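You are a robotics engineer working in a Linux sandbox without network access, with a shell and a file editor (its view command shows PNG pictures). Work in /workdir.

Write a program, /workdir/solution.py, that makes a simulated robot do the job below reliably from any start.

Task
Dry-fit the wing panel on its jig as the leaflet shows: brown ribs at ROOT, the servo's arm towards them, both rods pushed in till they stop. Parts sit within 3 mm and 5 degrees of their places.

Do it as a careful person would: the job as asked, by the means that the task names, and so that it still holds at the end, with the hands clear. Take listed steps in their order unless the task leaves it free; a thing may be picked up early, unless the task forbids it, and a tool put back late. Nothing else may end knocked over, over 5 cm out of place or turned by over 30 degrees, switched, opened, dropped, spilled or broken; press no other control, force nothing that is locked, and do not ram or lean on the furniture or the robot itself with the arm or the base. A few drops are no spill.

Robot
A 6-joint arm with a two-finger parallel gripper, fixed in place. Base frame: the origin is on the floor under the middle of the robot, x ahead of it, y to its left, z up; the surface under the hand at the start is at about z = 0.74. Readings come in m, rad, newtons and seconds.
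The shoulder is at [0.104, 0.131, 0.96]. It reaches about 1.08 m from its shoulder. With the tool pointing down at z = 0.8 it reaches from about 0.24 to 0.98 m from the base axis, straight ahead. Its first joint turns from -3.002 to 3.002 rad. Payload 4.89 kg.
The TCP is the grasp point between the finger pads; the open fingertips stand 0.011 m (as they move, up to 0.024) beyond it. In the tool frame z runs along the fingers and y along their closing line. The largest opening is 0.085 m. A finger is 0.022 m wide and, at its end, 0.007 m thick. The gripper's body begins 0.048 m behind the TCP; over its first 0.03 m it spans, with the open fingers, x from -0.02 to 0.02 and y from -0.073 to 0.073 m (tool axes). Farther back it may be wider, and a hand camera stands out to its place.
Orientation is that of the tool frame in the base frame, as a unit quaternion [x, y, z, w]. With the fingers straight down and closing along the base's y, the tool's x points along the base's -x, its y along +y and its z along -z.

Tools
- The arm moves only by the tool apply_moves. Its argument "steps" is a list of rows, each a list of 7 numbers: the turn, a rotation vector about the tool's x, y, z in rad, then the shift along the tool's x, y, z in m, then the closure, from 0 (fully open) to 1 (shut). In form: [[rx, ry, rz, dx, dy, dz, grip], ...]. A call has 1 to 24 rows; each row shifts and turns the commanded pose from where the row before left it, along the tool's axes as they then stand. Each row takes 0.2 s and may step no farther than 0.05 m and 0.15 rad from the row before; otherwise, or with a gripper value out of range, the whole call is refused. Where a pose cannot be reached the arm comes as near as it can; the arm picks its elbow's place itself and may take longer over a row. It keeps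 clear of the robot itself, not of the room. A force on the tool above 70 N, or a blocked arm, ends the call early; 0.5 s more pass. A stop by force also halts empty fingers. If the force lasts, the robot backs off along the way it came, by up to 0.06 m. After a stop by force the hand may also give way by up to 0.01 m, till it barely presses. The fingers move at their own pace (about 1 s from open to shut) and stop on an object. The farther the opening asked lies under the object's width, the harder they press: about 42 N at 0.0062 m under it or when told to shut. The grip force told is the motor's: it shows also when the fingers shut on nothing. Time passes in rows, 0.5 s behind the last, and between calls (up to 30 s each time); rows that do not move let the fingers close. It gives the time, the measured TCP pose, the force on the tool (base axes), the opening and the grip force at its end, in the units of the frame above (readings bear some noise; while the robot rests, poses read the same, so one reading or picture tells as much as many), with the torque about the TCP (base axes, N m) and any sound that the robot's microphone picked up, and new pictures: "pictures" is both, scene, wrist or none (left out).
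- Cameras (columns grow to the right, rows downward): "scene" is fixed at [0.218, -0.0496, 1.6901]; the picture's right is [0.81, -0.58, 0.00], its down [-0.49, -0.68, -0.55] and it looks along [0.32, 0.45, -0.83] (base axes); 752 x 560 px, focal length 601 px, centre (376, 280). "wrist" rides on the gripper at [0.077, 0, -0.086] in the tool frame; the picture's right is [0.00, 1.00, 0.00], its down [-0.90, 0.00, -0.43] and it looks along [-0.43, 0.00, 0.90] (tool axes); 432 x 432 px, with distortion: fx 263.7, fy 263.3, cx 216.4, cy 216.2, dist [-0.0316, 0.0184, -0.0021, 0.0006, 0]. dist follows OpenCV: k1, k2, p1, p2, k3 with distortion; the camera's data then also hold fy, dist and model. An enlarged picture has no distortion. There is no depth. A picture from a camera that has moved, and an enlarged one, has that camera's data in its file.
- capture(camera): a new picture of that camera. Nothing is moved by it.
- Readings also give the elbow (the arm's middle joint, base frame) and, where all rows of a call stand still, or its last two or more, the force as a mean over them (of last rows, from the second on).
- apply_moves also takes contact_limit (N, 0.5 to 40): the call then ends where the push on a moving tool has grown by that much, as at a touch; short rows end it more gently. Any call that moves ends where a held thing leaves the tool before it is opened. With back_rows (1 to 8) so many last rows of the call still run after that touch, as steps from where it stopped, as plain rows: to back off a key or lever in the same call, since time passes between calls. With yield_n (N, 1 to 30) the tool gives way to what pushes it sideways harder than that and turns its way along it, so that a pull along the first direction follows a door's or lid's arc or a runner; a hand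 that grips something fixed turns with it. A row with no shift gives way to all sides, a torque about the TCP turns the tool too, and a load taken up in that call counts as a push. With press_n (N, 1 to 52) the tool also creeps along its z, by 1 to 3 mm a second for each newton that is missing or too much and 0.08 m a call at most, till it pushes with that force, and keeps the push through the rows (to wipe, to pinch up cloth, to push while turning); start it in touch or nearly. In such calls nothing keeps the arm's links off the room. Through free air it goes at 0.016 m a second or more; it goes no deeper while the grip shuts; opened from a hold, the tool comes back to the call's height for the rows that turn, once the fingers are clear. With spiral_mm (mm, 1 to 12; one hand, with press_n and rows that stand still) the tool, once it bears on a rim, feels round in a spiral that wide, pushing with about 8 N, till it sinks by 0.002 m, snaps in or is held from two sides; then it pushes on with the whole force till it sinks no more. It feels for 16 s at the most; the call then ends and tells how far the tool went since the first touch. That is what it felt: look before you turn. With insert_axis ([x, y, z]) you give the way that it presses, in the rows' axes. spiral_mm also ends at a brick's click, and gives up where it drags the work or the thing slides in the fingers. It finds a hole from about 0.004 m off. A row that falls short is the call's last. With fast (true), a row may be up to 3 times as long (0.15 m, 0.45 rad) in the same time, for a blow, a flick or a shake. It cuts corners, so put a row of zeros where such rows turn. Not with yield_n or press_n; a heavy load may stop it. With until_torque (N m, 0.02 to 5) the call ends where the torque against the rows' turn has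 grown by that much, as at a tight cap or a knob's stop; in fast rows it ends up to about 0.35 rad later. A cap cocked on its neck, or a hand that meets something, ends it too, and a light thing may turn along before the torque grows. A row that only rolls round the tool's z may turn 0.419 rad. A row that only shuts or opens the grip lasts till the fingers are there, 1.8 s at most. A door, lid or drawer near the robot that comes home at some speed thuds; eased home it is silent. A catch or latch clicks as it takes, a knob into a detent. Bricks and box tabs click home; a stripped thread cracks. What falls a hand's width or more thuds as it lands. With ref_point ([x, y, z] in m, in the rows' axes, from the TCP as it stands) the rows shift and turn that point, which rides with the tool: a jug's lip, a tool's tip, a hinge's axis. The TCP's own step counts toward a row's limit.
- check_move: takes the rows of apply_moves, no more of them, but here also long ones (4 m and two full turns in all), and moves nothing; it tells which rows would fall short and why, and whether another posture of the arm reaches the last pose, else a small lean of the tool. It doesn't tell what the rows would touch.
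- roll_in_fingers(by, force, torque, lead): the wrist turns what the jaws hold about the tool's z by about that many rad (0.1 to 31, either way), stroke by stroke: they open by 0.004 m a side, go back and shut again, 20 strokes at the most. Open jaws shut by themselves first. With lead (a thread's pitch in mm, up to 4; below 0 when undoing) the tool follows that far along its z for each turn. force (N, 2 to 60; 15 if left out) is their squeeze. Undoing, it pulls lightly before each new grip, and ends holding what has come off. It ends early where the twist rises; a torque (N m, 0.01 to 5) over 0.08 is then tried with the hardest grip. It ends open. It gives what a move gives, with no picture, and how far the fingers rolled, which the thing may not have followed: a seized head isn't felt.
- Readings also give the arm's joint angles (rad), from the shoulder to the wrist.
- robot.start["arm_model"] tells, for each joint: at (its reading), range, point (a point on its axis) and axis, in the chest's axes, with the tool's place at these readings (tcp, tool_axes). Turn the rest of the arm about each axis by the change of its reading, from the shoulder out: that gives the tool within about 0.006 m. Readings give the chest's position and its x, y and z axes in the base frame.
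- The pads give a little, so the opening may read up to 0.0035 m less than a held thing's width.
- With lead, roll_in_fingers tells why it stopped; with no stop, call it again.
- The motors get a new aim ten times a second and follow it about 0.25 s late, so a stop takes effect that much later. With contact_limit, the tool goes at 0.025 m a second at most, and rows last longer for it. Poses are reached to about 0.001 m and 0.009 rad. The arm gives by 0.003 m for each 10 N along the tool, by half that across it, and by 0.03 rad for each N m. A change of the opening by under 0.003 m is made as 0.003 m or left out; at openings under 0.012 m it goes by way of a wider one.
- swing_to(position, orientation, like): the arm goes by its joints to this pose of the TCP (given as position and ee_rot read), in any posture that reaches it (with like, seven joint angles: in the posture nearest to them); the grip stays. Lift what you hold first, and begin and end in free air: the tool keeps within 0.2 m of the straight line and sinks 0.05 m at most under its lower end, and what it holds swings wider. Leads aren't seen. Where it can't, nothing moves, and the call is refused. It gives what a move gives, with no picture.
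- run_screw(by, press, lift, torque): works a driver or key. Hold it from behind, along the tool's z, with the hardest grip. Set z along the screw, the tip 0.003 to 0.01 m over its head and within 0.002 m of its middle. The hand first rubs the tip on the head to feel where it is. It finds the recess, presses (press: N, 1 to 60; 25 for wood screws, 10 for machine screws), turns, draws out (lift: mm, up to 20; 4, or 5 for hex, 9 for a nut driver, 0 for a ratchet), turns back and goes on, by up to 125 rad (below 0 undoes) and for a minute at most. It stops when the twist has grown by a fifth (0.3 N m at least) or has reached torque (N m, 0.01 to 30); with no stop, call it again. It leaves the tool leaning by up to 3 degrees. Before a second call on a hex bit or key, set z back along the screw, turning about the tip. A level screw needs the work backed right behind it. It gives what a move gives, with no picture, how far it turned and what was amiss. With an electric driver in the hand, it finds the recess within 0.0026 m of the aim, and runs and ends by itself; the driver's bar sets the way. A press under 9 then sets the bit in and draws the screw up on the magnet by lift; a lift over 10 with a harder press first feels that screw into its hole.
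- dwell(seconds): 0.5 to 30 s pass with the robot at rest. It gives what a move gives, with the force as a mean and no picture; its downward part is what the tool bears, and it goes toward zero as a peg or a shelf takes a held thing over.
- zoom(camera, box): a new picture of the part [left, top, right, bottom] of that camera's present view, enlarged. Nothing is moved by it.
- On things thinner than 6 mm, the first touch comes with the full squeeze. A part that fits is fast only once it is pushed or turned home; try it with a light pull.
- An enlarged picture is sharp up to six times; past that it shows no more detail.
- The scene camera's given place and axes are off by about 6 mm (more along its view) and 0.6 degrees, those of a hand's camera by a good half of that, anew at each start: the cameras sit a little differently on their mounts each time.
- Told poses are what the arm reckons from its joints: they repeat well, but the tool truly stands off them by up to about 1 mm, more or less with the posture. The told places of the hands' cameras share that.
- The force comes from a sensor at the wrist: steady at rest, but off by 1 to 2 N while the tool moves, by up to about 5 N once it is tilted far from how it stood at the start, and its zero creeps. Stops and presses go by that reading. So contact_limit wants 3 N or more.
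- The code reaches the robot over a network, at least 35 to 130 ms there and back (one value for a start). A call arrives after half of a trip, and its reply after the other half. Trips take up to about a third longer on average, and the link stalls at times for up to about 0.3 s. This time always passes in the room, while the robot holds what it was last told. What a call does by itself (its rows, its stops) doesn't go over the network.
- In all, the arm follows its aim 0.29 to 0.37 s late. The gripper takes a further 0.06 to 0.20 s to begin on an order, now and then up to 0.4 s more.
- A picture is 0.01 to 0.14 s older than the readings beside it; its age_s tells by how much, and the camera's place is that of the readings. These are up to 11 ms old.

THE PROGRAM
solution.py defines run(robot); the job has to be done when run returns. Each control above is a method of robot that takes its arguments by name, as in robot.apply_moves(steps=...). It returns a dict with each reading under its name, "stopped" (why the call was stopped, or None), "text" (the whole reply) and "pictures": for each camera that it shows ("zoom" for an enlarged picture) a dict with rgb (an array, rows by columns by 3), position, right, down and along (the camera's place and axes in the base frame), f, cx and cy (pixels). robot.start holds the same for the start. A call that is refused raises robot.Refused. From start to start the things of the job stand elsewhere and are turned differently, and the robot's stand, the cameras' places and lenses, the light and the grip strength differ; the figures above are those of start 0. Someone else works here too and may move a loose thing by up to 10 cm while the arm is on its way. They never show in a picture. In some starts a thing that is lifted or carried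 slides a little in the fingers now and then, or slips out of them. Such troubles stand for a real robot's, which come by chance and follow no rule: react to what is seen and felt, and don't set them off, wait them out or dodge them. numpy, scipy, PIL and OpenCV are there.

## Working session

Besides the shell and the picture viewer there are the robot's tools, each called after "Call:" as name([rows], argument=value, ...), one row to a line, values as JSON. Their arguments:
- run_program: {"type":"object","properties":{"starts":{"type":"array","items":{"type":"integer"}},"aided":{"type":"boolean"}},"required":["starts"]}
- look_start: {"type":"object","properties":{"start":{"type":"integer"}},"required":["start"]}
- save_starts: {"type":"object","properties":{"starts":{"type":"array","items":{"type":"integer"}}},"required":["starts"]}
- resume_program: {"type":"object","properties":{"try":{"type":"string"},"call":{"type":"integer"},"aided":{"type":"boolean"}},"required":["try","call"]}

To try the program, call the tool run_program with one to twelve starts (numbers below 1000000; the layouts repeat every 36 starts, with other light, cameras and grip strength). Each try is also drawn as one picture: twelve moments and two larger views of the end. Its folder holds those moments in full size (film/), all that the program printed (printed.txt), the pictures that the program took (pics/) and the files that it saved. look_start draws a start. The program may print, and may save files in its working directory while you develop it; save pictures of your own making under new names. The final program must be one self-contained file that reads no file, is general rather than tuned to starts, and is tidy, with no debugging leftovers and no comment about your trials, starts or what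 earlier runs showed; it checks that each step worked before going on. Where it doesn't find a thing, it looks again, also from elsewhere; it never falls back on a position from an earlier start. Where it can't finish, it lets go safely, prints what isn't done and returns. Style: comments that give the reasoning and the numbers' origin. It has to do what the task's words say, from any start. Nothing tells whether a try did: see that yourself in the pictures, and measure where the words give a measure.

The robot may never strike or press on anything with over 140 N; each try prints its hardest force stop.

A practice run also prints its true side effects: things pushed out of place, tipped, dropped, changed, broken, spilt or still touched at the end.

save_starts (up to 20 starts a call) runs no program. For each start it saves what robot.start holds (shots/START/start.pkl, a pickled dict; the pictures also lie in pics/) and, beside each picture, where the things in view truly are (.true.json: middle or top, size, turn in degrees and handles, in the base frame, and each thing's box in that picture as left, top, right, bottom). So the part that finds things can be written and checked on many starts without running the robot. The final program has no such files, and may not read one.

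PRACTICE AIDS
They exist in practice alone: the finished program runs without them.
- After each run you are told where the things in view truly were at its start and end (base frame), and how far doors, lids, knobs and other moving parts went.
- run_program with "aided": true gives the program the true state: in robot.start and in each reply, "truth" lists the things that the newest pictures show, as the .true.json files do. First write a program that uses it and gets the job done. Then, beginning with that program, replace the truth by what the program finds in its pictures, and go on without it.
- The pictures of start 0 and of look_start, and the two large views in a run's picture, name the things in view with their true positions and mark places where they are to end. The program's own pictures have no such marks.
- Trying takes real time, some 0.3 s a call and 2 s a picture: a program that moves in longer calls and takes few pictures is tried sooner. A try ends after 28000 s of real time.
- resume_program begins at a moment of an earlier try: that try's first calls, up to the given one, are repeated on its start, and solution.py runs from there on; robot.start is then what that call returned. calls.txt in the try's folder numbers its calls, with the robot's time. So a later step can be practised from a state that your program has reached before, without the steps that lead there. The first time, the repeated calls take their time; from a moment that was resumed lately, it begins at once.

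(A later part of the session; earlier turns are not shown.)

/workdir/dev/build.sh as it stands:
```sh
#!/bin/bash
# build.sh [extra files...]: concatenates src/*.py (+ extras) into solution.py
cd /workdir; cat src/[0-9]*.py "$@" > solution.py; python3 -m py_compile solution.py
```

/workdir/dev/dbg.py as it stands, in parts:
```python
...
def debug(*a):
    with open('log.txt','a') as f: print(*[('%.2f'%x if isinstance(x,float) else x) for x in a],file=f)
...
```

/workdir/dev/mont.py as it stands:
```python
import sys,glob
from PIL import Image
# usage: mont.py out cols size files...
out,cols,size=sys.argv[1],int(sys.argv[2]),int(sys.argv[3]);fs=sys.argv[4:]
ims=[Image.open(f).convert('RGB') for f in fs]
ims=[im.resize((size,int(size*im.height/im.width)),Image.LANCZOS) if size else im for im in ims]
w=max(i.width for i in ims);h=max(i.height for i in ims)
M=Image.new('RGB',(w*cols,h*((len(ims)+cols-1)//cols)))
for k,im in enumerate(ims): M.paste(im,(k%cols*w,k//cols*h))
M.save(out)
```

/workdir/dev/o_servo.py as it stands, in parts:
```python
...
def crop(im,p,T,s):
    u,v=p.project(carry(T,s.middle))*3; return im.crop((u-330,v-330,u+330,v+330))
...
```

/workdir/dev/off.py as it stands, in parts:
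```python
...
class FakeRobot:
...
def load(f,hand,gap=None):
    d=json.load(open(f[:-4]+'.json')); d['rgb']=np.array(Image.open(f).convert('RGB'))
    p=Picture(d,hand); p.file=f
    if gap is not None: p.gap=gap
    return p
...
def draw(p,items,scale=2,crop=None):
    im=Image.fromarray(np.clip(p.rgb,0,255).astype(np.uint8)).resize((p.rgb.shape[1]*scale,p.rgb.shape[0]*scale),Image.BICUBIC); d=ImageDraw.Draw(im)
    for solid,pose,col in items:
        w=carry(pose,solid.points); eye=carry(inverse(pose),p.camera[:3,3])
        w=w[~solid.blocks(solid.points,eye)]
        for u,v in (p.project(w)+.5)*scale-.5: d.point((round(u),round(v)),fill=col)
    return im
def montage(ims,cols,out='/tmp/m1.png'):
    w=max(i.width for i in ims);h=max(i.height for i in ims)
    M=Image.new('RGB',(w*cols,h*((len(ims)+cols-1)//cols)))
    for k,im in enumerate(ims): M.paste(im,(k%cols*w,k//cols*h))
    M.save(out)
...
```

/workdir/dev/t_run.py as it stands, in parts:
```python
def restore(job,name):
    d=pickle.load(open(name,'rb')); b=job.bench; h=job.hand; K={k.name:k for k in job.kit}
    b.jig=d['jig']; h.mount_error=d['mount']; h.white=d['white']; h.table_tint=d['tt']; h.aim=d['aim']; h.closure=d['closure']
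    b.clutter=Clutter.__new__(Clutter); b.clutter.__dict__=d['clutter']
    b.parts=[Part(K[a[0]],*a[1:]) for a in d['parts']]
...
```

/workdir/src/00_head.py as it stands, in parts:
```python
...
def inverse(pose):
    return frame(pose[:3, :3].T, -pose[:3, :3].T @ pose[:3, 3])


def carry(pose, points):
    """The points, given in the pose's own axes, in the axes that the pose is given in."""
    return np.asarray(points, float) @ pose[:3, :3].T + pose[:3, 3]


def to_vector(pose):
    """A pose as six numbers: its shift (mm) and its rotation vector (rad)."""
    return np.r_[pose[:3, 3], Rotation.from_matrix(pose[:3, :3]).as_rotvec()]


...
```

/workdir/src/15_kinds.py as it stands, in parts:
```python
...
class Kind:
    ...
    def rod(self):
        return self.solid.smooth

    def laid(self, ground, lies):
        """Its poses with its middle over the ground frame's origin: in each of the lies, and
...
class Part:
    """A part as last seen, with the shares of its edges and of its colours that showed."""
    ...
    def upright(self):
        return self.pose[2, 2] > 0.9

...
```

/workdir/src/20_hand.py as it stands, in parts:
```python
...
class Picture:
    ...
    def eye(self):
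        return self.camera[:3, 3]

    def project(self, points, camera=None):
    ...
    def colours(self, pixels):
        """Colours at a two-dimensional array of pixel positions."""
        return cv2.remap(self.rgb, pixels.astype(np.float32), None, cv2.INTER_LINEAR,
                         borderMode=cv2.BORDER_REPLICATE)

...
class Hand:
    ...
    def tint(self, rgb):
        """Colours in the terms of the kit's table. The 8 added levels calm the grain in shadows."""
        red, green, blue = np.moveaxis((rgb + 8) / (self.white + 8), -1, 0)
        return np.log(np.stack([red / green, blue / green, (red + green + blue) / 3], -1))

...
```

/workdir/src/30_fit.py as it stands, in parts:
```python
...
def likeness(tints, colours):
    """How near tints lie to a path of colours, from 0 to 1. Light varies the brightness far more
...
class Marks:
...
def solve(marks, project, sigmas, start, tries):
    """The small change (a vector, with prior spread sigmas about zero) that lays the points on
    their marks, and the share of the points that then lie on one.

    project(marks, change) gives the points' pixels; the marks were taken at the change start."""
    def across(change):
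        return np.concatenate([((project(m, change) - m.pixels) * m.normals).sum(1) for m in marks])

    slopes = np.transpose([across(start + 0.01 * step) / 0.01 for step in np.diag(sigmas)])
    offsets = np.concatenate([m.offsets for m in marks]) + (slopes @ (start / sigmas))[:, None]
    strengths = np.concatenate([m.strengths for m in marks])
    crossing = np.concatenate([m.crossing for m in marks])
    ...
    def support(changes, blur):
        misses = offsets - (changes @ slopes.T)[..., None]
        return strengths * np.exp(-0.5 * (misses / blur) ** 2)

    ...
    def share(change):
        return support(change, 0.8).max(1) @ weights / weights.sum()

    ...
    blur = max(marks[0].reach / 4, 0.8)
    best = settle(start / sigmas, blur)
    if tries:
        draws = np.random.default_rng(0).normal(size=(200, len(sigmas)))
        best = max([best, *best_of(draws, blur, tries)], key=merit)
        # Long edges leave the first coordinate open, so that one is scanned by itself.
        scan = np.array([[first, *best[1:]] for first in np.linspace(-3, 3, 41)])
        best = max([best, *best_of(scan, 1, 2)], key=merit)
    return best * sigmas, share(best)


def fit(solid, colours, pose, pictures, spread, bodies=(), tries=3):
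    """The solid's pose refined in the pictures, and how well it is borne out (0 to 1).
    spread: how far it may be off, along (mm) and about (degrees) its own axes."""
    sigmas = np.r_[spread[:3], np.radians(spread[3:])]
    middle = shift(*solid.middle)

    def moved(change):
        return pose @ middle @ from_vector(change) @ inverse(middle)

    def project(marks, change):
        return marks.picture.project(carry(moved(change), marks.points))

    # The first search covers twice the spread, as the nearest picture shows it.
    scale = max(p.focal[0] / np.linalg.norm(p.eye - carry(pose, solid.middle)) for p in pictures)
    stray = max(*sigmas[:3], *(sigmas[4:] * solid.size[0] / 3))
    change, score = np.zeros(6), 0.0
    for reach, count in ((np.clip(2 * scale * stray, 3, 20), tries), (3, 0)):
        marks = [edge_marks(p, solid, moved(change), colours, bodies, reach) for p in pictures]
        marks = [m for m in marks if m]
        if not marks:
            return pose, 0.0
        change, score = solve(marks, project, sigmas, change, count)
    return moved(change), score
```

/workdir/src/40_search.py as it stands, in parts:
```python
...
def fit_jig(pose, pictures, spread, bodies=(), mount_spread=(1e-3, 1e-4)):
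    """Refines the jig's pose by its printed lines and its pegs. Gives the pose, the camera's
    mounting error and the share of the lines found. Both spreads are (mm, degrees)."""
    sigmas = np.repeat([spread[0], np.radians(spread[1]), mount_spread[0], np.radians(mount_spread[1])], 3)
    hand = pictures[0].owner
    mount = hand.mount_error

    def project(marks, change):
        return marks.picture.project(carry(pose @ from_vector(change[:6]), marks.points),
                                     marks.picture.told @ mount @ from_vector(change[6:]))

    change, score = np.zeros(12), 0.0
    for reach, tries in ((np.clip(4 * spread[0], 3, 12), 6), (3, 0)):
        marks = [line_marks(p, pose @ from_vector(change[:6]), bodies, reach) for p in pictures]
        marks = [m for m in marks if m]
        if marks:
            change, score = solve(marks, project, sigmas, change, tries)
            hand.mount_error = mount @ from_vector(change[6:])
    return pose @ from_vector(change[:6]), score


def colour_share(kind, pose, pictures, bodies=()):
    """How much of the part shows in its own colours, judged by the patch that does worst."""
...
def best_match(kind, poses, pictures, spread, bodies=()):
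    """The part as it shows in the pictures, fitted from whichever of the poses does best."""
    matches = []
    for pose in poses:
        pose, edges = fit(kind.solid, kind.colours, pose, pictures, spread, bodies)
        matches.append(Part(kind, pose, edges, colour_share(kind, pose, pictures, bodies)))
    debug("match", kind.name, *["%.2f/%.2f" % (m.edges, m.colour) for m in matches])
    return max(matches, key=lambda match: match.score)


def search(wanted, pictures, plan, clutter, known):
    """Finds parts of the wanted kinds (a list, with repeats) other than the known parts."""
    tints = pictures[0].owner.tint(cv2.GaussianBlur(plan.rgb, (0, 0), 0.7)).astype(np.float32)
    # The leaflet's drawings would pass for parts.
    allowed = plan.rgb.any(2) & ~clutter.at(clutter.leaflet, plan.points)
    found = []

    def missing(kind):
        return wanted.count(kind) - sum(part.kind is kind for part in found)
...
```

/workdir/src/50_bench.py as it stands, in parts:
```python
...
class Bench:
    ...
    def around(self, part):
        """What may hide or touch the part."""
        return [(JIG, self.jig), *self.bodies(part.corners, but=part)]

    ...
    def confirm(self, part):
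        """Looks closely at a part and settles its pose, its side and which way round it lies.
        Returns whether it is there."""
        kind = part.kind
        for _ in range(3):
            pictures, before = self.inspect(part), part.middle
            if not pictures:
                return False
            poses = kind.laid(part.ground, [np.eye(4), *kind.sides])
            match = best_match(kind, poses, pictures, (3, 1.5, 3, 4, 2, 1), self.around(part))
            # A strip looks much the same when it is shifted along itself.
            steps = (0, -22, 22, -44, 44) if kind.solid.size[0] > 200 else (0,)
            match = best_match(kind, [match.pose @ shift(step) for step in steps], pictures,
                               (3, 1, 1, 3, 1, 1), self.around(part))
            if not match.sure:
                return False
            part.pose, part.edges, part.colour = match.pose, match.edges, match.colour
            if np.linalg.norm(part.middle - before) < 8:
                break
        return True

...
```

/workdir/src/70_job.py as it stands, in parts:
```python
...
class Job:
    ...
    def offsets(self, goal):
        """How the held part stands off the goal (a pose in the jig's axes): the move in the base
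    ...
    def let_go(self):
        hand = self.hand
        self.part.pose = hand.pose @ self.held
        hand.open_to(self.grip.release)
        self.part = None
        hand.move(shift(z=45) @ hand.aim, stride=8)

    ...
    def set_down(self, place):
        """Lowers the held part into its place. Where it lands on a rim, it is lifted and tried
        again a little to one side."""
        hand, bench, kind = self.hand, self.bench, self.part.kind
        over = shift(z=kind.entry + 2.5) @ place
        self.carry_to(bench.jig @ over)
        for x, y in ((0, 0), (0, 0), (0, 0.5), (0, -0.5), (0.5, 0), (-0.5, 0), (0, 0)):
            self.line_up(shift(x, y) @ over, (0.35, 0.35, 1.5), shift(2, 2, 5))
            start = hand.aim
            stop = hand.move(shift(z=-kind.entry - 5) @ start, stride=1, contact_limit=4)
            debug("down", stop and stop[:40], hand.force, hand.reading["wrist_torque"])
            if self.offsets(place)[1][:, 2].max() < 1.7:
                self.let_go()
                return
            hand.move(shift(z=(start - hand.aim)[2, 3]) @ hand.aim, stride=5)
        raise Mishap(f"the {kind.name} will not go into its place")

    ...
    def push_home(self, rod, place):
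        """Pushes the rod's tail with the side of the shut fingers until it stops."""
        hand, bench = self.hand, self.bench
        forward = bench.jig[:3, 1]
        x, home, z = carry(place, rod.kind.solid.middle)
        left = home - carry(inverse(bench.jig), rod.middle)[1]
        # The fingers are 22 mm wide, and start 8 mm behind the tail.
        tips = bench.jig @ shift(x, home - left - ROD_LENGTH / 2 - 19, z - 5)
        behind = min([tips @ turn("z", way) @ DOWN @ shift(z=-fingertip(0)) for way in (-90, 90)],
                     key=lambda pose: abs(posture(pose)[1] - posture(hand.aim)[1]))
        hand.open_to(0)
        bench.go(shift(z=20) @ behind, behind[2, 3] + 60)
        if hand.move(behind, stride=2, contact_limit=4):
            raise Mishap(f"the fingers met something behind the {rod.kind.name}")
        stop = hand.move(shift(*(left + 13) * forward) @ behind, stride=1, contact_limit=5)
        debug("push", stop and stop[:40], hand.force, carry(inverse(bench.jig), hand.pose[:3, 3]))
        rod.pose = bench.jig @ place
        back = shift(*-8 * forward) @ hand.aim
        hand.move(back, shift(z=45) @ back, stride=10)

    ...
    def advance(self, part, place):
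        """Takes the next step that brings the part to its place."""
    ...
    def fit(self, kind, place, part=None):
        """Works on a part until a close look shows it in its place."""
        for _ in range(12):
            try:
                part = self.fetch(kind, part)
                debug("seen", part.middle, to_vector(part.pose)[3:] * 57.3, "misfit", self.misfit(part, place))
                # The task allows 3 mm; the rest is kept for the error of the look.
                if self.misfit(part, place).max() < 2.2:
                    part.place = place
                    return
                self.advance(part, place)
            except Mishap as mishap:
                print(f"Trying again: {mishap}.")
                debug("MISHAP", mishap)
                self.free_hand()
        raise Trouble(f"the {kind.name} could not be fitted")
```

```bash
cd /workdir; cat >> dev/off.py <<'E'
import os
def state(run,n=None):
    fs=sorted(glob.glob(f'/workdir/runs/{run}*/s*.pkl'),key=lambda f:int(f.split('/s')[-1][:-4]))
    f=fs[0] if n is None else [x for x in fs if int(x.split('/s')[-1][:-4])<=n][-1]
    job=Job(FakeRobot()); solution.restore(job,f); job.dir=os.path.dirname(f)
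    # picture files by call number
    calls=[l.split() for l in open(job.dir+'/calls.txt')]; calls=[int(c[0]) for c in calls if len(c)>3 and c[3] in('zoom','capture')]
    pics=[p for p in sorted(glob.glob(job.dir+'/pics/*.png'),key=lambda p:int(os.path.basename(p).split('_')[0])) if not os.path.basename(p).startswith('000')]
    job.files=dict(zip(calls[len(calls)-len(pics):],pics)); job.K={k.name:k for k in job.kit}
    gaps={int(l.split()[0]):float(l.split('gap ')[1].split()[0]) for l in open(job.dir+'/moves.txt')}
    job.pic=lambda c: load(job.files[c],job.hand,gaps[max(k for k in gaps if k<c)])
    job.pics=lambda a,b: [job.pic(c) for c in sorted(job.files) if a<=c<=b]
    return job
E
python3 - <<'E'
s=open('/workdir/src/30_fit.py').read()
s=s.replace('''    their marks, and the share of the points that then lie on one.
''','''    their marks, the share of the points that then lie on one, and how many more that are than
    would by chance (about 15 in 100).
''')
s=s.replace("    return best * sigmas, share(best)\n","    return best * sigmas, share(best), (support(best, 0.8).max(1) - 0.15).sum()\n")
s=s.replace('''    """The solid's pose refined in the pictures, and how well it is borne out (0 to 1).''','''    """The solid's pose refined in the pictures, and the share and surplus of edges found.''')
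s=s.replace("    change, score = np.zeros(6), 0.0\n","    change = np.zeros(6)\n").replace("return pose, 0.0\n","return pose, 0.0, 0.0\n").replace("        change, score = solve(marks, project, sigmas, change, count)\n    return moved(change), score","        change, share, surplus = solve(marks, project, sigmas, change, count)\n    return moved(change), share, surplus")
open('/workdir/src/30_fit.py','w').write(s)
s=open('/workdir/src/40_search.py').read()
s=s.replace("change, score = solve(","change, score, _ = solve(")
a=s.index('    matches = []\n    for pose in poses'); b=s.index('def search(')
s=s[:a]+'''    matches = []
    for pose in poses:
        pose, edges, surplus = fit(kind.solid, kind.colours, pose, pictures, spread, bodies)
        part = Part(kind, pose, edges, colour_share(kind, pose, pictures, bodies))
        # A side with few edges would win by its share alone. In doubt, a part stands upright.
        matches.append((max(surplus, 1e-3 * edges) * part.colour * (1.15 if part.upright else 1), part))
    debug("match", kind.name, *["%.2f/%.2f/%d" % (m.edges, m.colour, e) for e, m in matches])
    return max(matches, key=lambda match: match[0])[1]


'''+s[b:]
open('/workdir/src/40_search.py','w').write(s)
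E
dev/build.sh dev/dbg.py dev/t_run.py; cat > /tmp/a.py <<'E'
import sys; sys.path.insert(0,'/workdir/dev')
from off import *
solution.debug=print
j=state('018_start43',148); b=j.bench
print(open(j.dir+'/calls.txt').read().split('\n')[146:158]); 
def test(j,name,a,z,pose=None):
    b=j.bench; k=j.K[name]; p=[p for p in b.parts if p.kind is k and p.place is None][0]
    if pose is not None: p.pose=pose
    pics=j.pics(a,z); print(len(pics))
    m=best_match(k,k.laid(p.ground,[np.eye(4),*k.sides]),pics,(3,1.5,3,4,2,1),b.around(p)); print(m.middle,to_vector(m.pose)[3:]*57.3)
    return pics,m
test(j,'trailing edge strip',149,156)
import re
mv=[l for l in open(j.dir+'/moves.txt')]
print([c for c in sorted(j.files) if 170<c<195])
test(state('018_start43',117),'leading edge strip',118,125)
test(state('018_start43',319),'servo tray',320,325)
test(state('018_start43',55),'slotted spar',56,63)
E
python3 /tmp/a.py
```

```text
['147 192.5 s zoom', '148 192.8 s zoom', '149 197.1 s apply_moves', '150 197.1 s zoom', '151 197.2 s zoom', '152 198.9 s apply_moves', '153 198.9 s zoom', '154 199.0 s zoom', '155 201.9 s apply_moves', '156 205.4 s apply_moves', '157 205.5 s capture', '158 207.4 s apply_moves']
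4
match trailing edge strip 0.57/0.97/261 0.29/0.96/73 0.28/0.92/59 0.37/0.94/102 0.26/0.91/63 0.26/0.93/65 0.33/0.96/110 0.46/0.97/133
[642.67   6.12 757.44] [  -0.33    6.91 -179.66]
[172, 174, 176, 178, 183, 184, 186, 187, 190, 193]
4
match leading edge strip 0.48/0.95/240 0.19/0.94/22 0.35/0.92/85 0.43/0.91/126 0.25/0.86/71 0.38/0.93/89 0.36/0.88/143 0.36/0.96/120
[642.71  36.93 759.56] [-0.56  0.21  0.22]
2
match servo tray 0.48/0.97/132 0.54/0.97/94
[737.05 400.37 757.03] [0.34 0.34 0.22]
4
match slotted spar 0.56/0.86/300 0.15/0.33/8 0.21/0.35/26
[581.72 119.79 754.8 ] [-0.59  3.34  2.29]
```

```bash
cd /workdir; cat > /tmp/a.py <<'E'
import sys; sys.path.insert(0,'/workdir/dev')
from off import *
solution.debug=print
j=state('018_start43',148); b=j.bench
k=j.K['trailing edge strip']; p=[p for p in b.parts if p.kind is k and p.place is None][0]; p.pose=b.jig@k.places[0]
pics=j.pics(183,187)
m=best_match(k,k.laid(p.ground,[np.eye(4),*k.sides]),pics,(3,1.5,3,4,2,1),b.around(p)); print(m.middle,to_vector(inverse(p.pose)@m.pose)*[1,1,1,57,57,57])
montage([draw(q,[(k.solid,m.pose,'red')],2) for q in pics[::2]],2)
E
python3 /tmp/a.py
```

```text
match trailing edge strip 0.30/0.79/77 0.27/0.79/69 0.22/0.78/21 0.15/0.79/0 0.23/0.79/19 0.16/0.74/0 0.25/0.79/37 0.32/0.80/81
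[650.8  330.29 762.06] [ -0.1   -0.25  11.18   0.07 178.79   4.52]
```

View /tmp/m1.png

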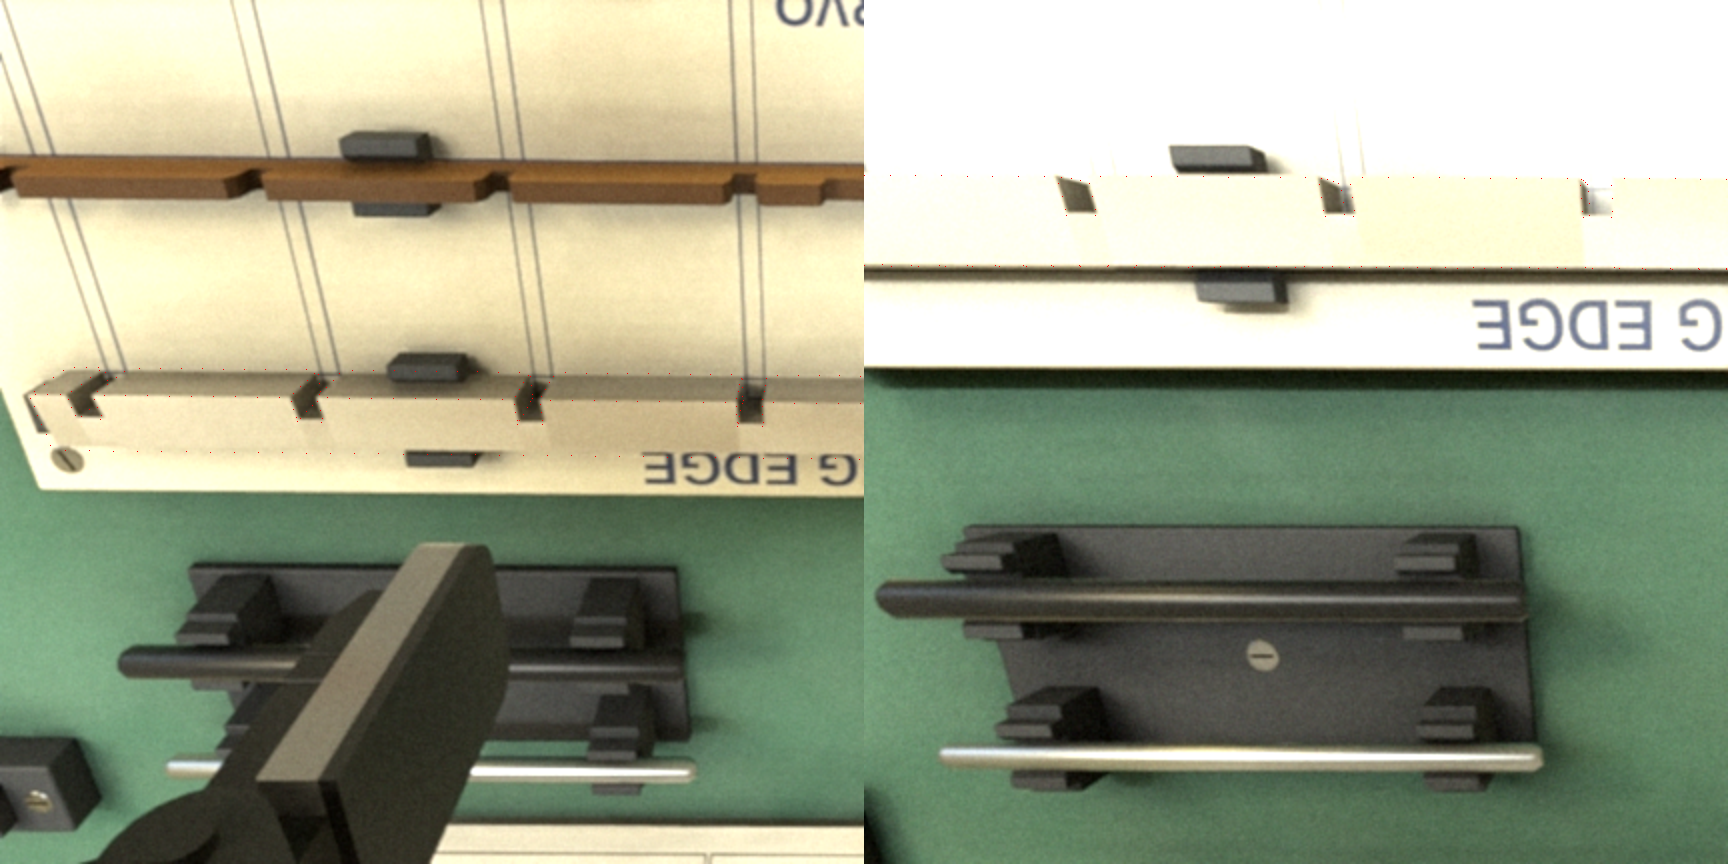

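```bash
cd /workdir; python3 - <<'E'
s=open('/workdir/src/50_bench.py').read()
s=s.replace('''            poses = kind.laid(part.ground, [np.eye(4), *kind.sides])
            match = best_match(kind, poses, pictures, (3, 1.5, 3, 4, 2, 1), self.around(part))
''','''            # White on white, a fitted part shows too little to tell its sides apart anew.
            match = best_match(kind, [part.pose], pictures, (2, 1, 2, 2, 1, 0.5), self.around(part))
            if part.place is None or not match.sure:
                poses = kind.laid(part.ground, [np.eye(4), *kind.sides])
                match = best_match(kind, poses, pictures, (3, 1.5, 3, 4, 2, 1), self.around(part))
''')
open('/workdir/src/50_bench.py','w').write(s)
s=open('/workdir/src/70_job.py').read()
s=s.replace('''            if self.offsets(place)[1][:, 2].max() < 1.7:
                self.let_go()''','''            if self.offsets(place)[1][:, 2].max() < 2.5:
                self.part.place = place
                self.let_go()''')
s=s.replace("        rod.pose = bench.jig @ place\n","        rod.pose, rod.place = bench.jig @ place, place\n")
s=s.replace('''                    return
                self.advance(part, place)''','''                    return
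                part.place = None
                self.advance(part, place)''')
open('/workdir/src/70_job.py','w').write(s)
E
dev/build.sh dev/dbg.py dev/t_run.py; echo /workdir/runs/018_start42/s183.pkl > dev/resume.txt
```

```text
(no output)
```

Call:
resume_program(try="018_start42", call=183)

```text
start 42: the program ran to its end; ended at 452 s after 163 calls; force stops 0; side effects: none; picture: runs/019_start42/film.png
truly, at the start (base frame, m): tip plate middle [0.569, 0.672, 0.766], turned -90.0 degrees; pale rib middle [0.569, 0.817, 0.762], turned -90.0 degrees; pale rib middle [0.569, 0.788, 0.762], turned -90.0 degrees; pale rib middle [0.569, 0.73, 0.762], turned -90.0 degrees; pale rib middle [0.569, 0.701, 0.762], turned -90.0 degrees; pale rib middle [0.569, 0.614, 0.762], turned -90.0 degrees; root rib middle [0.569, 0.759, 0.762], turned -90.0 degrees; root rib middle [0.569, 0.643, 0.762], turned -90.0 degrees; slotted spar middle [0.644, 0.172, 0.747], turned 1.0 degrees; slotted spar middle [0.64, 0.129, 0.759], turned -1.0 degrees; leading edge strip middle [0.644, 0.086, 0.76], turned 0.0 degrees; trailing edge strip middle [0.644, 0.055, 0.758], turned 0.0 degrees; top spar middle [0.644, 0.024, 0.755], turned 0.0 degrees; top spar middle [0.799, -0.033, 0.743], turned 2.0 degrees; wing joiner rod middle [0.717, 0.275, 0.764], turned -90.0 degrees; locating rod middle [0.751, 0.275, 0.763], turned -90.0 degrees
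truly, at the end (base frame, m): leading edge strip middle [0.498, 0.38, 0.766], turned -90.0 degrees; top spar middle [0.644, 0.024, 0.755], turned 0.0 degrees; top spar middle [0.799, -0.033, 0.743], turned 2.0 degrees; standard servo middle [0.68, -0.197, 0.763], turned -97.0 degrees; standard servo middle [0.674, -0.135, 0.763], turned -86.0 degrees; standard servo middle [0.674, -0.259, 0.763], turned -81.0 degrees; receiver battery middle [0.747, -0.22, 0.754], turned -96.0 degrees; clamp frame middle [0.664, -0.435, 0.758], turned -90.0 degrees; glider leaflet middle [0.893, -0.38, 0.873], turned -90.0 degrees
Trying again: the servo is no longer where it was.
no further servo is to be seen
```

```bash
cd /workdir; f=runs/019_start42; cat $f/log.txt | grep -v '^bar\|^held' | cut -c1-150 | head -50; ls $f/pics | grep png | sed -n '14,24p' | tr '\n' ' '
```

```text
===== servo tray 183 0.31
match servo tray 0.54/0.96/162
match servo tray 0.54/0.96/162 0.65/0.96/108
match servo tray 0.54/0.96/162
seen [738.34 449.98 758.18] [0.31 0.18 0.14] misfit [165.87  70.06  13.94]
plan [738.34 449.98 775.15   0.     0.     0.14] 0.25 43.03 31.03
match servo tray 0.50/0.96/76
hover [ 0.1  -0.04  0.08 -0.03 -0.01 -0.03]
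grip None 31.30 31.03 36.40 [ 0.3 -0.3  0.8] [ 0.19 -0.31 -0.  ]
match servo tray 0.37/0.77/31
match servo tray 0.38/0.77/33
   jig [ 0.   -0.03  0.01] 0.92 miss [ 0.83 -0.48 -0.01] [0.02 0.03 0.2 ]
match servo tray 0.37/0.76/32
match servo tray 0.38/0.76/32
   jig [ 0.   -0.08  0.1 ] 0.93 miss [ 0.14 -0.39  0.28] [0.03 0.03 0.23]
match servo tray 0.39/0.76/34
match servo tray 0.39/0.76/34
   jig [ 0.   -0.1   0.14] 0.93 miss [ 0.43 -0.11  0.41] [0.04 0.05 0.27]
match servo tray 0.38/0.76/32
match servo tray 0.39/0.76/33
   jig [ 0.   -0.21  0.01] 0.94 miss [-0.03  0.33 -0.37] [0.05 0.06 0.3 ]
down stopped in row 7: the force on the tool  [ 0.1 -0.1  0. ] [0.02, 0.01, -0.03]
match servo tray 0.37/0.74/28
match servo tray 0.37/0.74/29
   jig [ 0.   -0.14  0.02] 0.95 miss [0.27 0.35 3.01] [0.05 0.06 0.33]
match servo tray 0.40/0.76/34
match servo tray 0.40/0.76/35
   jig [-0.    0.03  0.09] 0.95 miss [0.1  0.26 0.19] [0.06 0.07 0.36]
down stopped in row 7: the force on the tool  [ 0.  -0.1  1. ] [0.03, 0.01, -0.02]
match servo tray 0.39/0.77/33
match servo tray 0.37/0.77/32
   jig [ 0.   -0.23 -0.01] 0.95 miss [ 0.49 -0.15  3.28] [0.07 0.09 0.38]
match servo tray 0.40/0.76/35
match servo tray 0.40/0.76/35
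   jig [-0.    0.01  0.06] 0.94 miss [ 0.36 -0.6  -0.12] [0.07 0.1  0.37]
match servo tray 0.40/0.77/36
match servo tray 0.40/0.77/36
   jig [ 0.   -0.1   0.03] 0.94 miss [-0.13 -0.02 -0.29] [0.07 0.1  0.38]
down stopped in row 7: the force on the tool  [0.2 0.  1.2] [0.03, 0.04, -0.03]
match servo tray 0.38/0.76/32
match servo tray 0.36/0.76/30
   jig [ 0.   -0.25  0.05] 0.94 miss [0.08 0.62 3.5 ] [0.08 0.1  0.42]
match servo tray 0.38/0.77/33
match servo tray 0.38/0.76/33
   jig [ 0.   -0.08  0.07] 0.93 miss [0.22 1.06 0.03] [0.08 0.1  0.41]
match servo tray 0.40/0.79/36
match servo tray 0.40/0.79/36
   jig [ 0.   -0.19  0.05] 0.93 miss [-0.55  0.12 -0.05] [0.08 0.1  0.41]
match servo tray 0.40/0.77/36
match servo tray 0.40/0.77/36
244_wrist.png 247_wrist.png 249_wrist.png 251_wrist.png 253_wrist.png 255_wrist.png 261_zoom.png 263_zoom.png 266_zoom.png 268_zoom.png 272_wrist.png 
```

```bash
cd /workdir; f=runs/019_start42; cat $f/log.txt | grep -v '^bar\|^held\|^match' | cut -c1-110 | sed -n '20,42p'; sed -n '/===== servo [0-9]/,$p' $f/log.txt | grep -v '^bar' | head -22 | cut -c1-150; python3 dev/mont.py /tmp/m.png 3 560 $f/pics/{255_wrist,261_zoom,263_zoom,266_zoom,268_zoom,272_wrist}.png
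```

```text
   jig [ 0.   -0.19  0.05] 0.93 miss [-0.55  0.12 -0.05] [0.08 0.1  0.41]
   jig [ 0.   -0.09 -0.06] 0.93 miss [ 0.14  0.19 -0.04] [0.08 0.12 0.42]
down stopped in row 10: the force on the tool [0.2 0.3 0.5] [0.0, 0.0, -0.01]
   jig [ 0.   -0.    0.08] 0.96 miss [ 0.04 -0.32 -0.27] [0.06 0.11 0.28]
seen [572.21 379.35 772.43] [ 1.04  0.17 -0.09] misfit [0.35 0.49 0.33]
===== servo 230 53.77
seen [708.67 571.37 752.39] [  -1.97   -0.4  -168.58] misfit [149.87 204.33  32.03]
plan [710.44 571.73 768.89   0.     0.    11.36] 3.60 42.03 30.03
hover [ 0. -0. -0. -0. -0.  0.]
MISHAP the servo is no longer where it was
try [748.59 496.97 752.92] 0.41 0.9790049
seen [748.55 497.8  752.43] [  -0.58   -2.67 -170.99] misfit [189.77 131.28  31.75]
plan [749.76 501.68 768.64  -8.94  -0.7    8.93] 8.10 42.03 30.03
hover [ 0.11  0.26 -0.03 -0.11 -0.    0.02]
grip None 30.40 30.03 37.20 [0.5 0.  0.6] [ 0.35 -0.79 -0.64]
SLID
   jig [-0.   -0.36  0.06] 0.92 miss [-0.04  1.14 -0.53] [0.05 0.11 0.14]
   jig [-0.   -0.26  0.08] 0.92 miss [-0.19  0.29 -0.33] [0.05 0.13 0.13]
   jig [-0.   -0.19  0.01] 0.93 miss [-0.61 -0.03  0.13] [0.04 0.13 0.13]
   jig [ 0.   -0.15  0.  ] 0.91 miss [ 0.3  -0.27  0.22] [0.04 0.13 0.12]
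down stopped in row 10: the force on the tool [0.4 0.3 1. ] [0.05, 0.01, -0.02]
   jig [ 0.   -0.19  0.03] 0.92 miss [0.33 0.05 1.53] [0.04 0.13 0.13]
TROUBLE no further servo is to be seen
===== servo 230 53.77
match servo 0.34/0.71/38
match servo 0.34/0.72/40 0.17/0.21/0 0.18/0.26/1 0.25/0.10/2
match servo 0.35/0.72/41
seen [708.67 571.37 752.39] [  -1.97   -0.4  -168.58] misfit [149.87 204.33  32.03]
plan [710.44 571.73 768.89   0.     0.    11.36] 3.60 42.03 30.03
match servo 0.01/0.01/0
hover [ 0. -0. -0. -0. -0.  0.]
MISHAP the servo is no longer where it was
match servo 0.00/0.01/0
match servo 0.00/0.01/0 0.00/0.01/0 0.00/0.01/0 0.00/0.01/0
match servo 0.00/0.01/0
match servo 0.32/0.02/2 0.18/0.22/2 0.41/0.98/159 0.18/0.12/1
match servo 0.16/0.45/0 0.13/0.09/0 0.13/0.02/0 0.13/0.07/0
match servo 0.30/0.02/1 0.22/0.05/1 0.23/0.17/7 0.19/0.01/0
match servo 0.32/0.02/2 0.20/0.09/3 0.41/0.98/160 0.20/0.05/0
match servo 0.14/0.37/0 0.11/0.03/0 0.10/0.01/0 0.14/0.09/0
match servo 0.17/0.02/0 0.20/0.05/0 0.21/0.19/5 0.20/0.01/0
match servo 0.20/0.02/0 0.12/0.02/0 0.24/0.50/29 0.13/0.09/0
match servo 0.10/0.01/0 0.16/0.00/0 0.15/0.34/0 0.14/0.01/0
match servo 0.09/0.06/0 0.09/0.04/0 0.11/0.02/0 0.12/0.02/0
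try [748.59 496.97 752.92] 0.41 0.9790049
```

View /tmp/m.png

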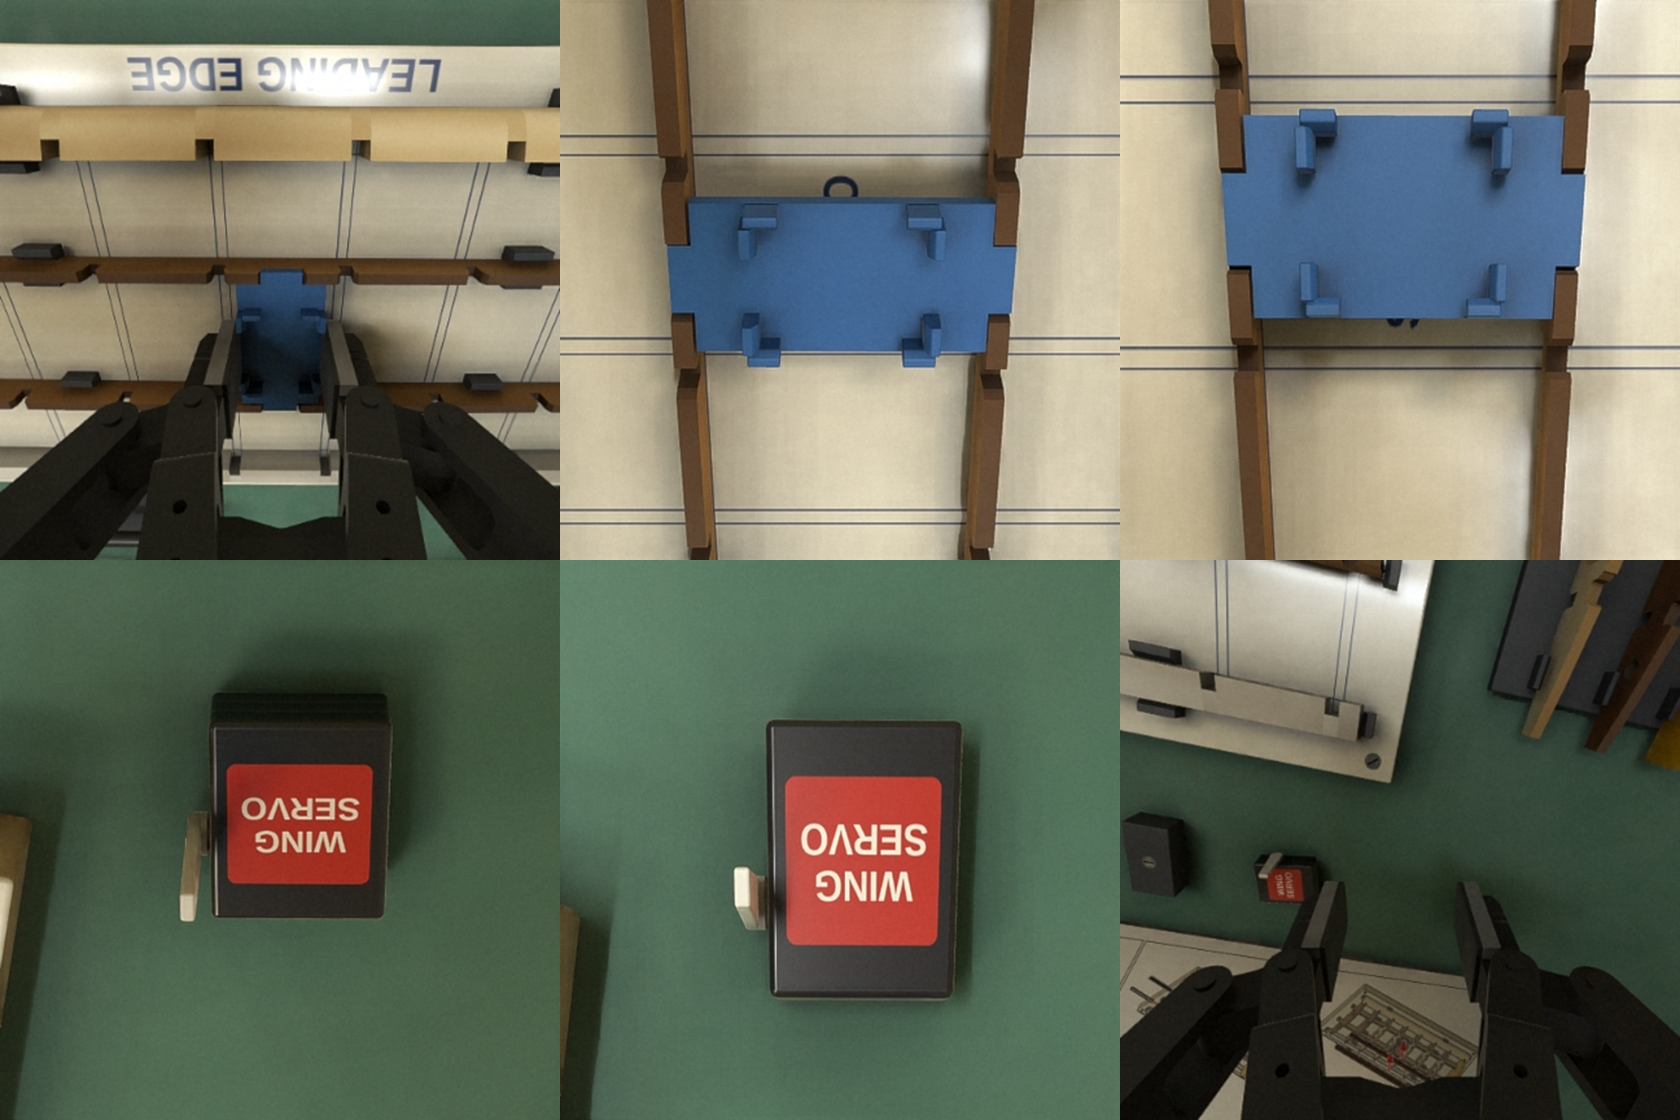

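```bash
cd /workdir; f=runs/019_start42; grep -v '^bar' $f/log.txt | grep -A8 "miss \[0.33 0.05 1.53" | cut -c1-150;  grep -B1 -A1 SLID $f/log.txt | cut -c1-150; grep -n "t=" $f/moves.txt | sed -n '60,72p' | cut -c1-80; cat > /tmp/a.py <<'E'
import sys; sys.path.insert(0,'/workdir/dev')
from off import *
solution.debug=print
j=state('019_start42',230); b=j.bench
k=j.K['servo']; p=[p for p in b.parts if p.kind is k][0]; p.pose=b.jig@k.places[0]
print([(c,os.path.basename(f)[4]) for c,f in j.files.items() if 255<c<300])
E
python3 /tmp/a.py
```

```text
   jig [ 0.   -0.19  0.03] 0.92 miss [0.33 0.05 1.53] [0.04 0.13 0.13]
match servo 0.29/0.48/16
match servo 0.32/0.49/20 0.18/0.10/0 0.27/0.49/12 0.22/0.09/1
match servo 0.32/0.49/19
match servo 0.21/0.09/2 0.15/0.23/0 0.22/0.56/15 0.17/0.31/1
match servo 0.18/0.07/1 0.14/0.50/0 0.21/0.54/14 0.12/0.20/0
match servo 0.20/0.06/1 0.17/0.02/0 0.22/0.63/17 0.20/0.25/2
match servo 0.17/0.00/0 0.14/0.34/0 0.18/0.55/5 0.17/0.09/0
match servo 0.19/0.07/1 0.20/0.26/3 0.26/0.83/34 0.20/0.27/2
held [-0.36 -0.06  0.04 -0.02  0.   -0.01] 0.16 [-1.3  -0.07  0.02 -0.03  0.94 -0.01] 0.20
SLID
   jig [-0.   -0.36  0.06] 0.92 miss [-0.04  1.14 -0.53] [0.05 0.11 0.14]
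60:285 apply_moves 2 {} t=398.2 [672.3 377.7 907.8] gap 84.8 F [-0.1 -0.4  0.5] 
61:286 apply_moves 13 {} t=401.6 [ 629.2  391.8 1083.3] gap 84.8 F [ 0.6 -0.1  0
62:289 apply_moves 3 {} t=403.3 [ 640.4  312.8 1083. ] gap 84.8 F [0.2 0.5 0.2] 
63:292 apply_moves 3 {} t=405.0 [ 653.   234.5 1082.9] gap 84.8 F [-0.1  0.1  0.
64:295 apply_moves 2 {} t=406.7 [ 652.9  234.6 1082.9] gap 84.8 F [0.1 0.3 0.2] 
65:296 apply_moves 12 {} t=409.9 [ 660.4 -180.7 1082.9] gap 84.8 F [0.5 0.2 0.1]
66:299 apply_moves 5 {} t=412.0 [ 659.9  -48.1 1082.8] gap 84.8 F [ 0.4 -0.4  0.
67:302 apply_moves 5 {} t=414.1 [ 659.3   83.3 1083.1] gap 84.8 F [ 0.2 -0.9  0.
68:305 apply_moves 5 {} t=416.2 [ 654.1  214.3 1082.7] gap 84.8 F [ 0.3 -0.2  0.
69:308 apply_moves 5 {} t=418.2 [ 635.9  345.6 1082.9] gap 84.8 F [ 0.5 -0.2 -0.
70:311 apply_moves 5 {} t=420.3 [ 617.2  476.5 1082.9] gap 84.8 F [ 0.1 -0.5  0.
71:314 apply_moves 5 {} t=422.4 [ 602.1  613.7 1077.6] gap 84.8 F [ 0.3 -0.4 -0.
72:317 apply_moves 5 {} t=424.5 [ 606.2  757.8 1064.6] gap 84.8 F [ 1.1 -0.8  0.
[(257, 'z'), (259, 'z'), (262, 'w'), (265, 'w'), (269, 'w'), (271, 'w'), (273, 'w'), (275, 'w'), (277, 'w'), (282, 'z'), (284, 'z'), (287, 'z'), (288, 'z'), (290, 'z'), (291, 'z'), (293, 'z'), (294, 'z'), (297, 'z'), (298, 'z')]
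```

```bash
cd /workdir; cat > /tmp/a.py <<'E'
import sys; sys.path.insert(0,'/workdir/dev')
from off import *
solution.debug=print
j=state('019_start42',230); b=j.bench
k=j.K['servo']; p=[p for p in b.parts if p.kind is k][0]; p.pose=b.jig@k.places[0]
pics=j.pics(282,284)
m=best_match(k,[p.pose],pics,(2,1,2,2,1,.5),b.around(p)); print(m.middle,to_vector(inverse(p.pose)@m.pose)*[1,1,1,57,57,57])
for q in pics:
  for pts,col in k.patches:
    w=carry(m.pose,pts); t=j.hand.tint(q.colours(q.project(w)[None]))[0]; print(t.round(2).tolist(),likeness(t,col))
q=j.pic(275)
montage([draw(q,[(k.solid,m.pose,'lime')],2).resize((560,560)) for q in pics]+[draw(q,[],4).crop((580,700,1140,1260))],3)
E
python3 /tmp/a.py
```

```text
match servo 0.31/0.48/18
[573.22 377.18 783.75] [ 0.84  0.64 -0.43 -0.04 -0.23  0.04]
[[1.1100000143051147, -0.25, -0.7099999785423279], [1.1100000143051147, -0.25, -0.7099999785423279], [1.1399999856948853, -0.25999999046325684, -0.7400000095367432], [1.1399999856948853, -0.25999999046325684, -0.7400000095367432], [1.100000023841858, -0.1599999964237213, -0.6800000071525574], [1.100000023841858, -0.1599999964237213, -0.6800000071525574], [0.9100000262260437, -0.25999999046325684, -0.9700000286102295], [0.9100000262260437, -0.25999999046325684, -0.9700000286102295]] [0.89 0.89 0.91 0.91 1.   1.   0.53 0.53]
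[[0.03999999910593033, -0.07000000029802322, -0.23000000417232513], [0.029999999329447746, -0.07000000029802322, -0.2199999988079071], [0.029999999329447746, -0.05999999865889549, -0.2199999988079071], [0.03999999910593033, -0.05999999865889549, -0.20999999344348907], [0.019999999552965164, -0.07999999821186066, -0.20000000298023224], [0.009999999776482582, -0.019999999552965164, 0.1599999964237213], [0.019999999552965164, -0.03999999910593033, 0.10000000149011612], [0.019999999552965164, -0.03999999910593033, 0.09000000357627869]] [0.91 0.94 0.95 0.93 0.95 1.   0.99 0.99]
[[0.11999999731779099, 0.12999999523162842, 0.20999999344348907], [0.11999999731779099, 0.12999999523162842, 0.20999999344348907], [0.4099999964237213, 0.11999999731779099, -0.20999999344348907], [0.4099999964237213, 0.11999999731779099, -0.20999999344348907], [0.10999999940395355, 0.14000000059604645, 0.2199999988079071], [0.10999999940395355, 0.14000000059604645, 0.2199999988079071], [0.3499999940395355, 0.11999999731779099, -0.28999999165534973], [0.3499999940395355, 0.11999999731779099, -0.28999999165534973]] [0.03 0.03 0.24 0.24 0.03 0.03 0.19 0.19]
[[-0.019999999552965164, 0.07000000029802322, 0.10999999940395355], [-0.029999999329447746, 0.07000000029802322, 0.12999999523162842], [-0.029999999329447746, 0.07000000029802322, 0.14000000059604645], [-0.029999999329447746, 0.07000000029802322, 0.14000000059604645], [-0.029999999329447746, 0.05999999865889549, 0.14000000059604645], [-0.029999999329447746, 0.05999999865889549, 0.12999999523162842], [-0.029999999329447746, 0.07000000029802322, 0.12999999523162842], [-0.029999999329447746, 0.05999999865889549, 0.11999999731779099]] [0.93 0.92 0.91 0.92 0.93 0.92 0.91 0.92]
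```

View /tmp/m1.png

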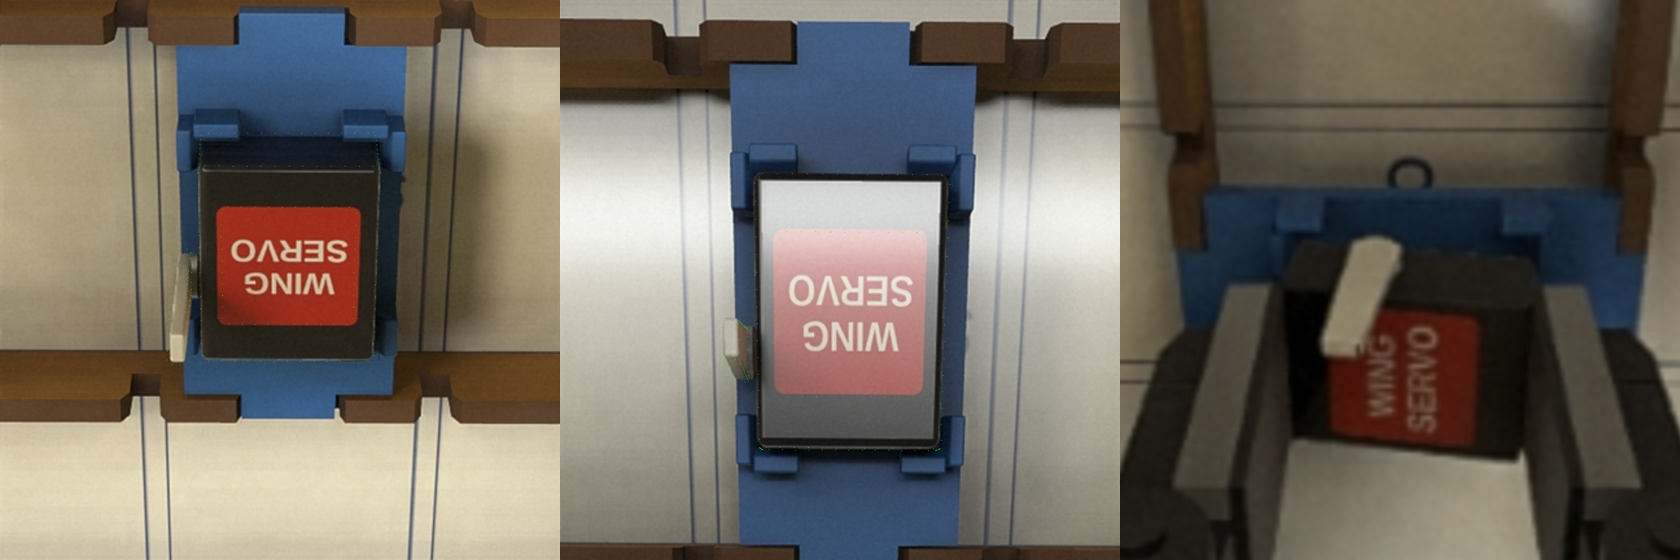

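```bash
cd /workdir; grep -h -A12 '"wing leaflet"' shots/*/pics/*.true.json | head -0; python3 - <<'E'
import json,glob
seen=set()
for f in sorted(glob.glob('/workdir/shots/*/pics/*.true.json')):
    for t in json.load(open(f))['things']:
        if 'leaflet' in t['name'] and t['name'] not in seen: seen.add(t['name']); print(f,t)
E
cat > /tmp/a.py <<'E'
import sys; sys.path.insert(0,'/workdir/dev')
from off import *
j=state('018_start42',183); b=j.bench
zs=[c for c in sorted(j.files) if 38<c<56]
pics=[j.pic(c) for c in zs]
# plane sweep for the leaflet
J=b.jig
def ncc(foot,slope):
    Y,H=np.meshgrid(np.arange(-120,230,2.),np.arange(10,130,2.))
    P=carry(J,np.dstack([foot+slope*H,Y,H-18])); s=[]; 
    ims=[]
    for p in pics:
        px=p.project(P); ok=((px>2)&(px<p.limit)).all(2); ims.append((p.colours(px).mean(2),ok))
    for (a,oa),(c,oc) in itertools.combinations(ims,2):
        o=oa&oc
        if o.sum()>500: s.append(np.corrcoef(a[o],c[o])[0,1])
    return np.mean(s)
r=sorted([(ncc(f,s),f,s) for f in range(205,250,3) for s in np.arange(0.3,1.0,0.05)],reverse=True)[:4]; print(r)
c=b.clutter; row=int((carry(J,(0,50,0))[1]-c.low[1])/c.pitch); print(c.low[0]+c.pitch*np.argmax(c.leaflet[row])-J[0,3])
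E
python3 /tmp/a.py
```

```text
[(np.float64(0.9501936865096869), 211, np.float64(0.5999999999999999)), (np.float64(0.9352062773038159), 214, np.float64(0.5499999999999999)), (np.float64(0.925314465631796), 208, np.float64(0.6499999999999999)), (np.float64(0.9111756791972812), 217, np.float64(0.49999999999999994))]
213.177156397737
```

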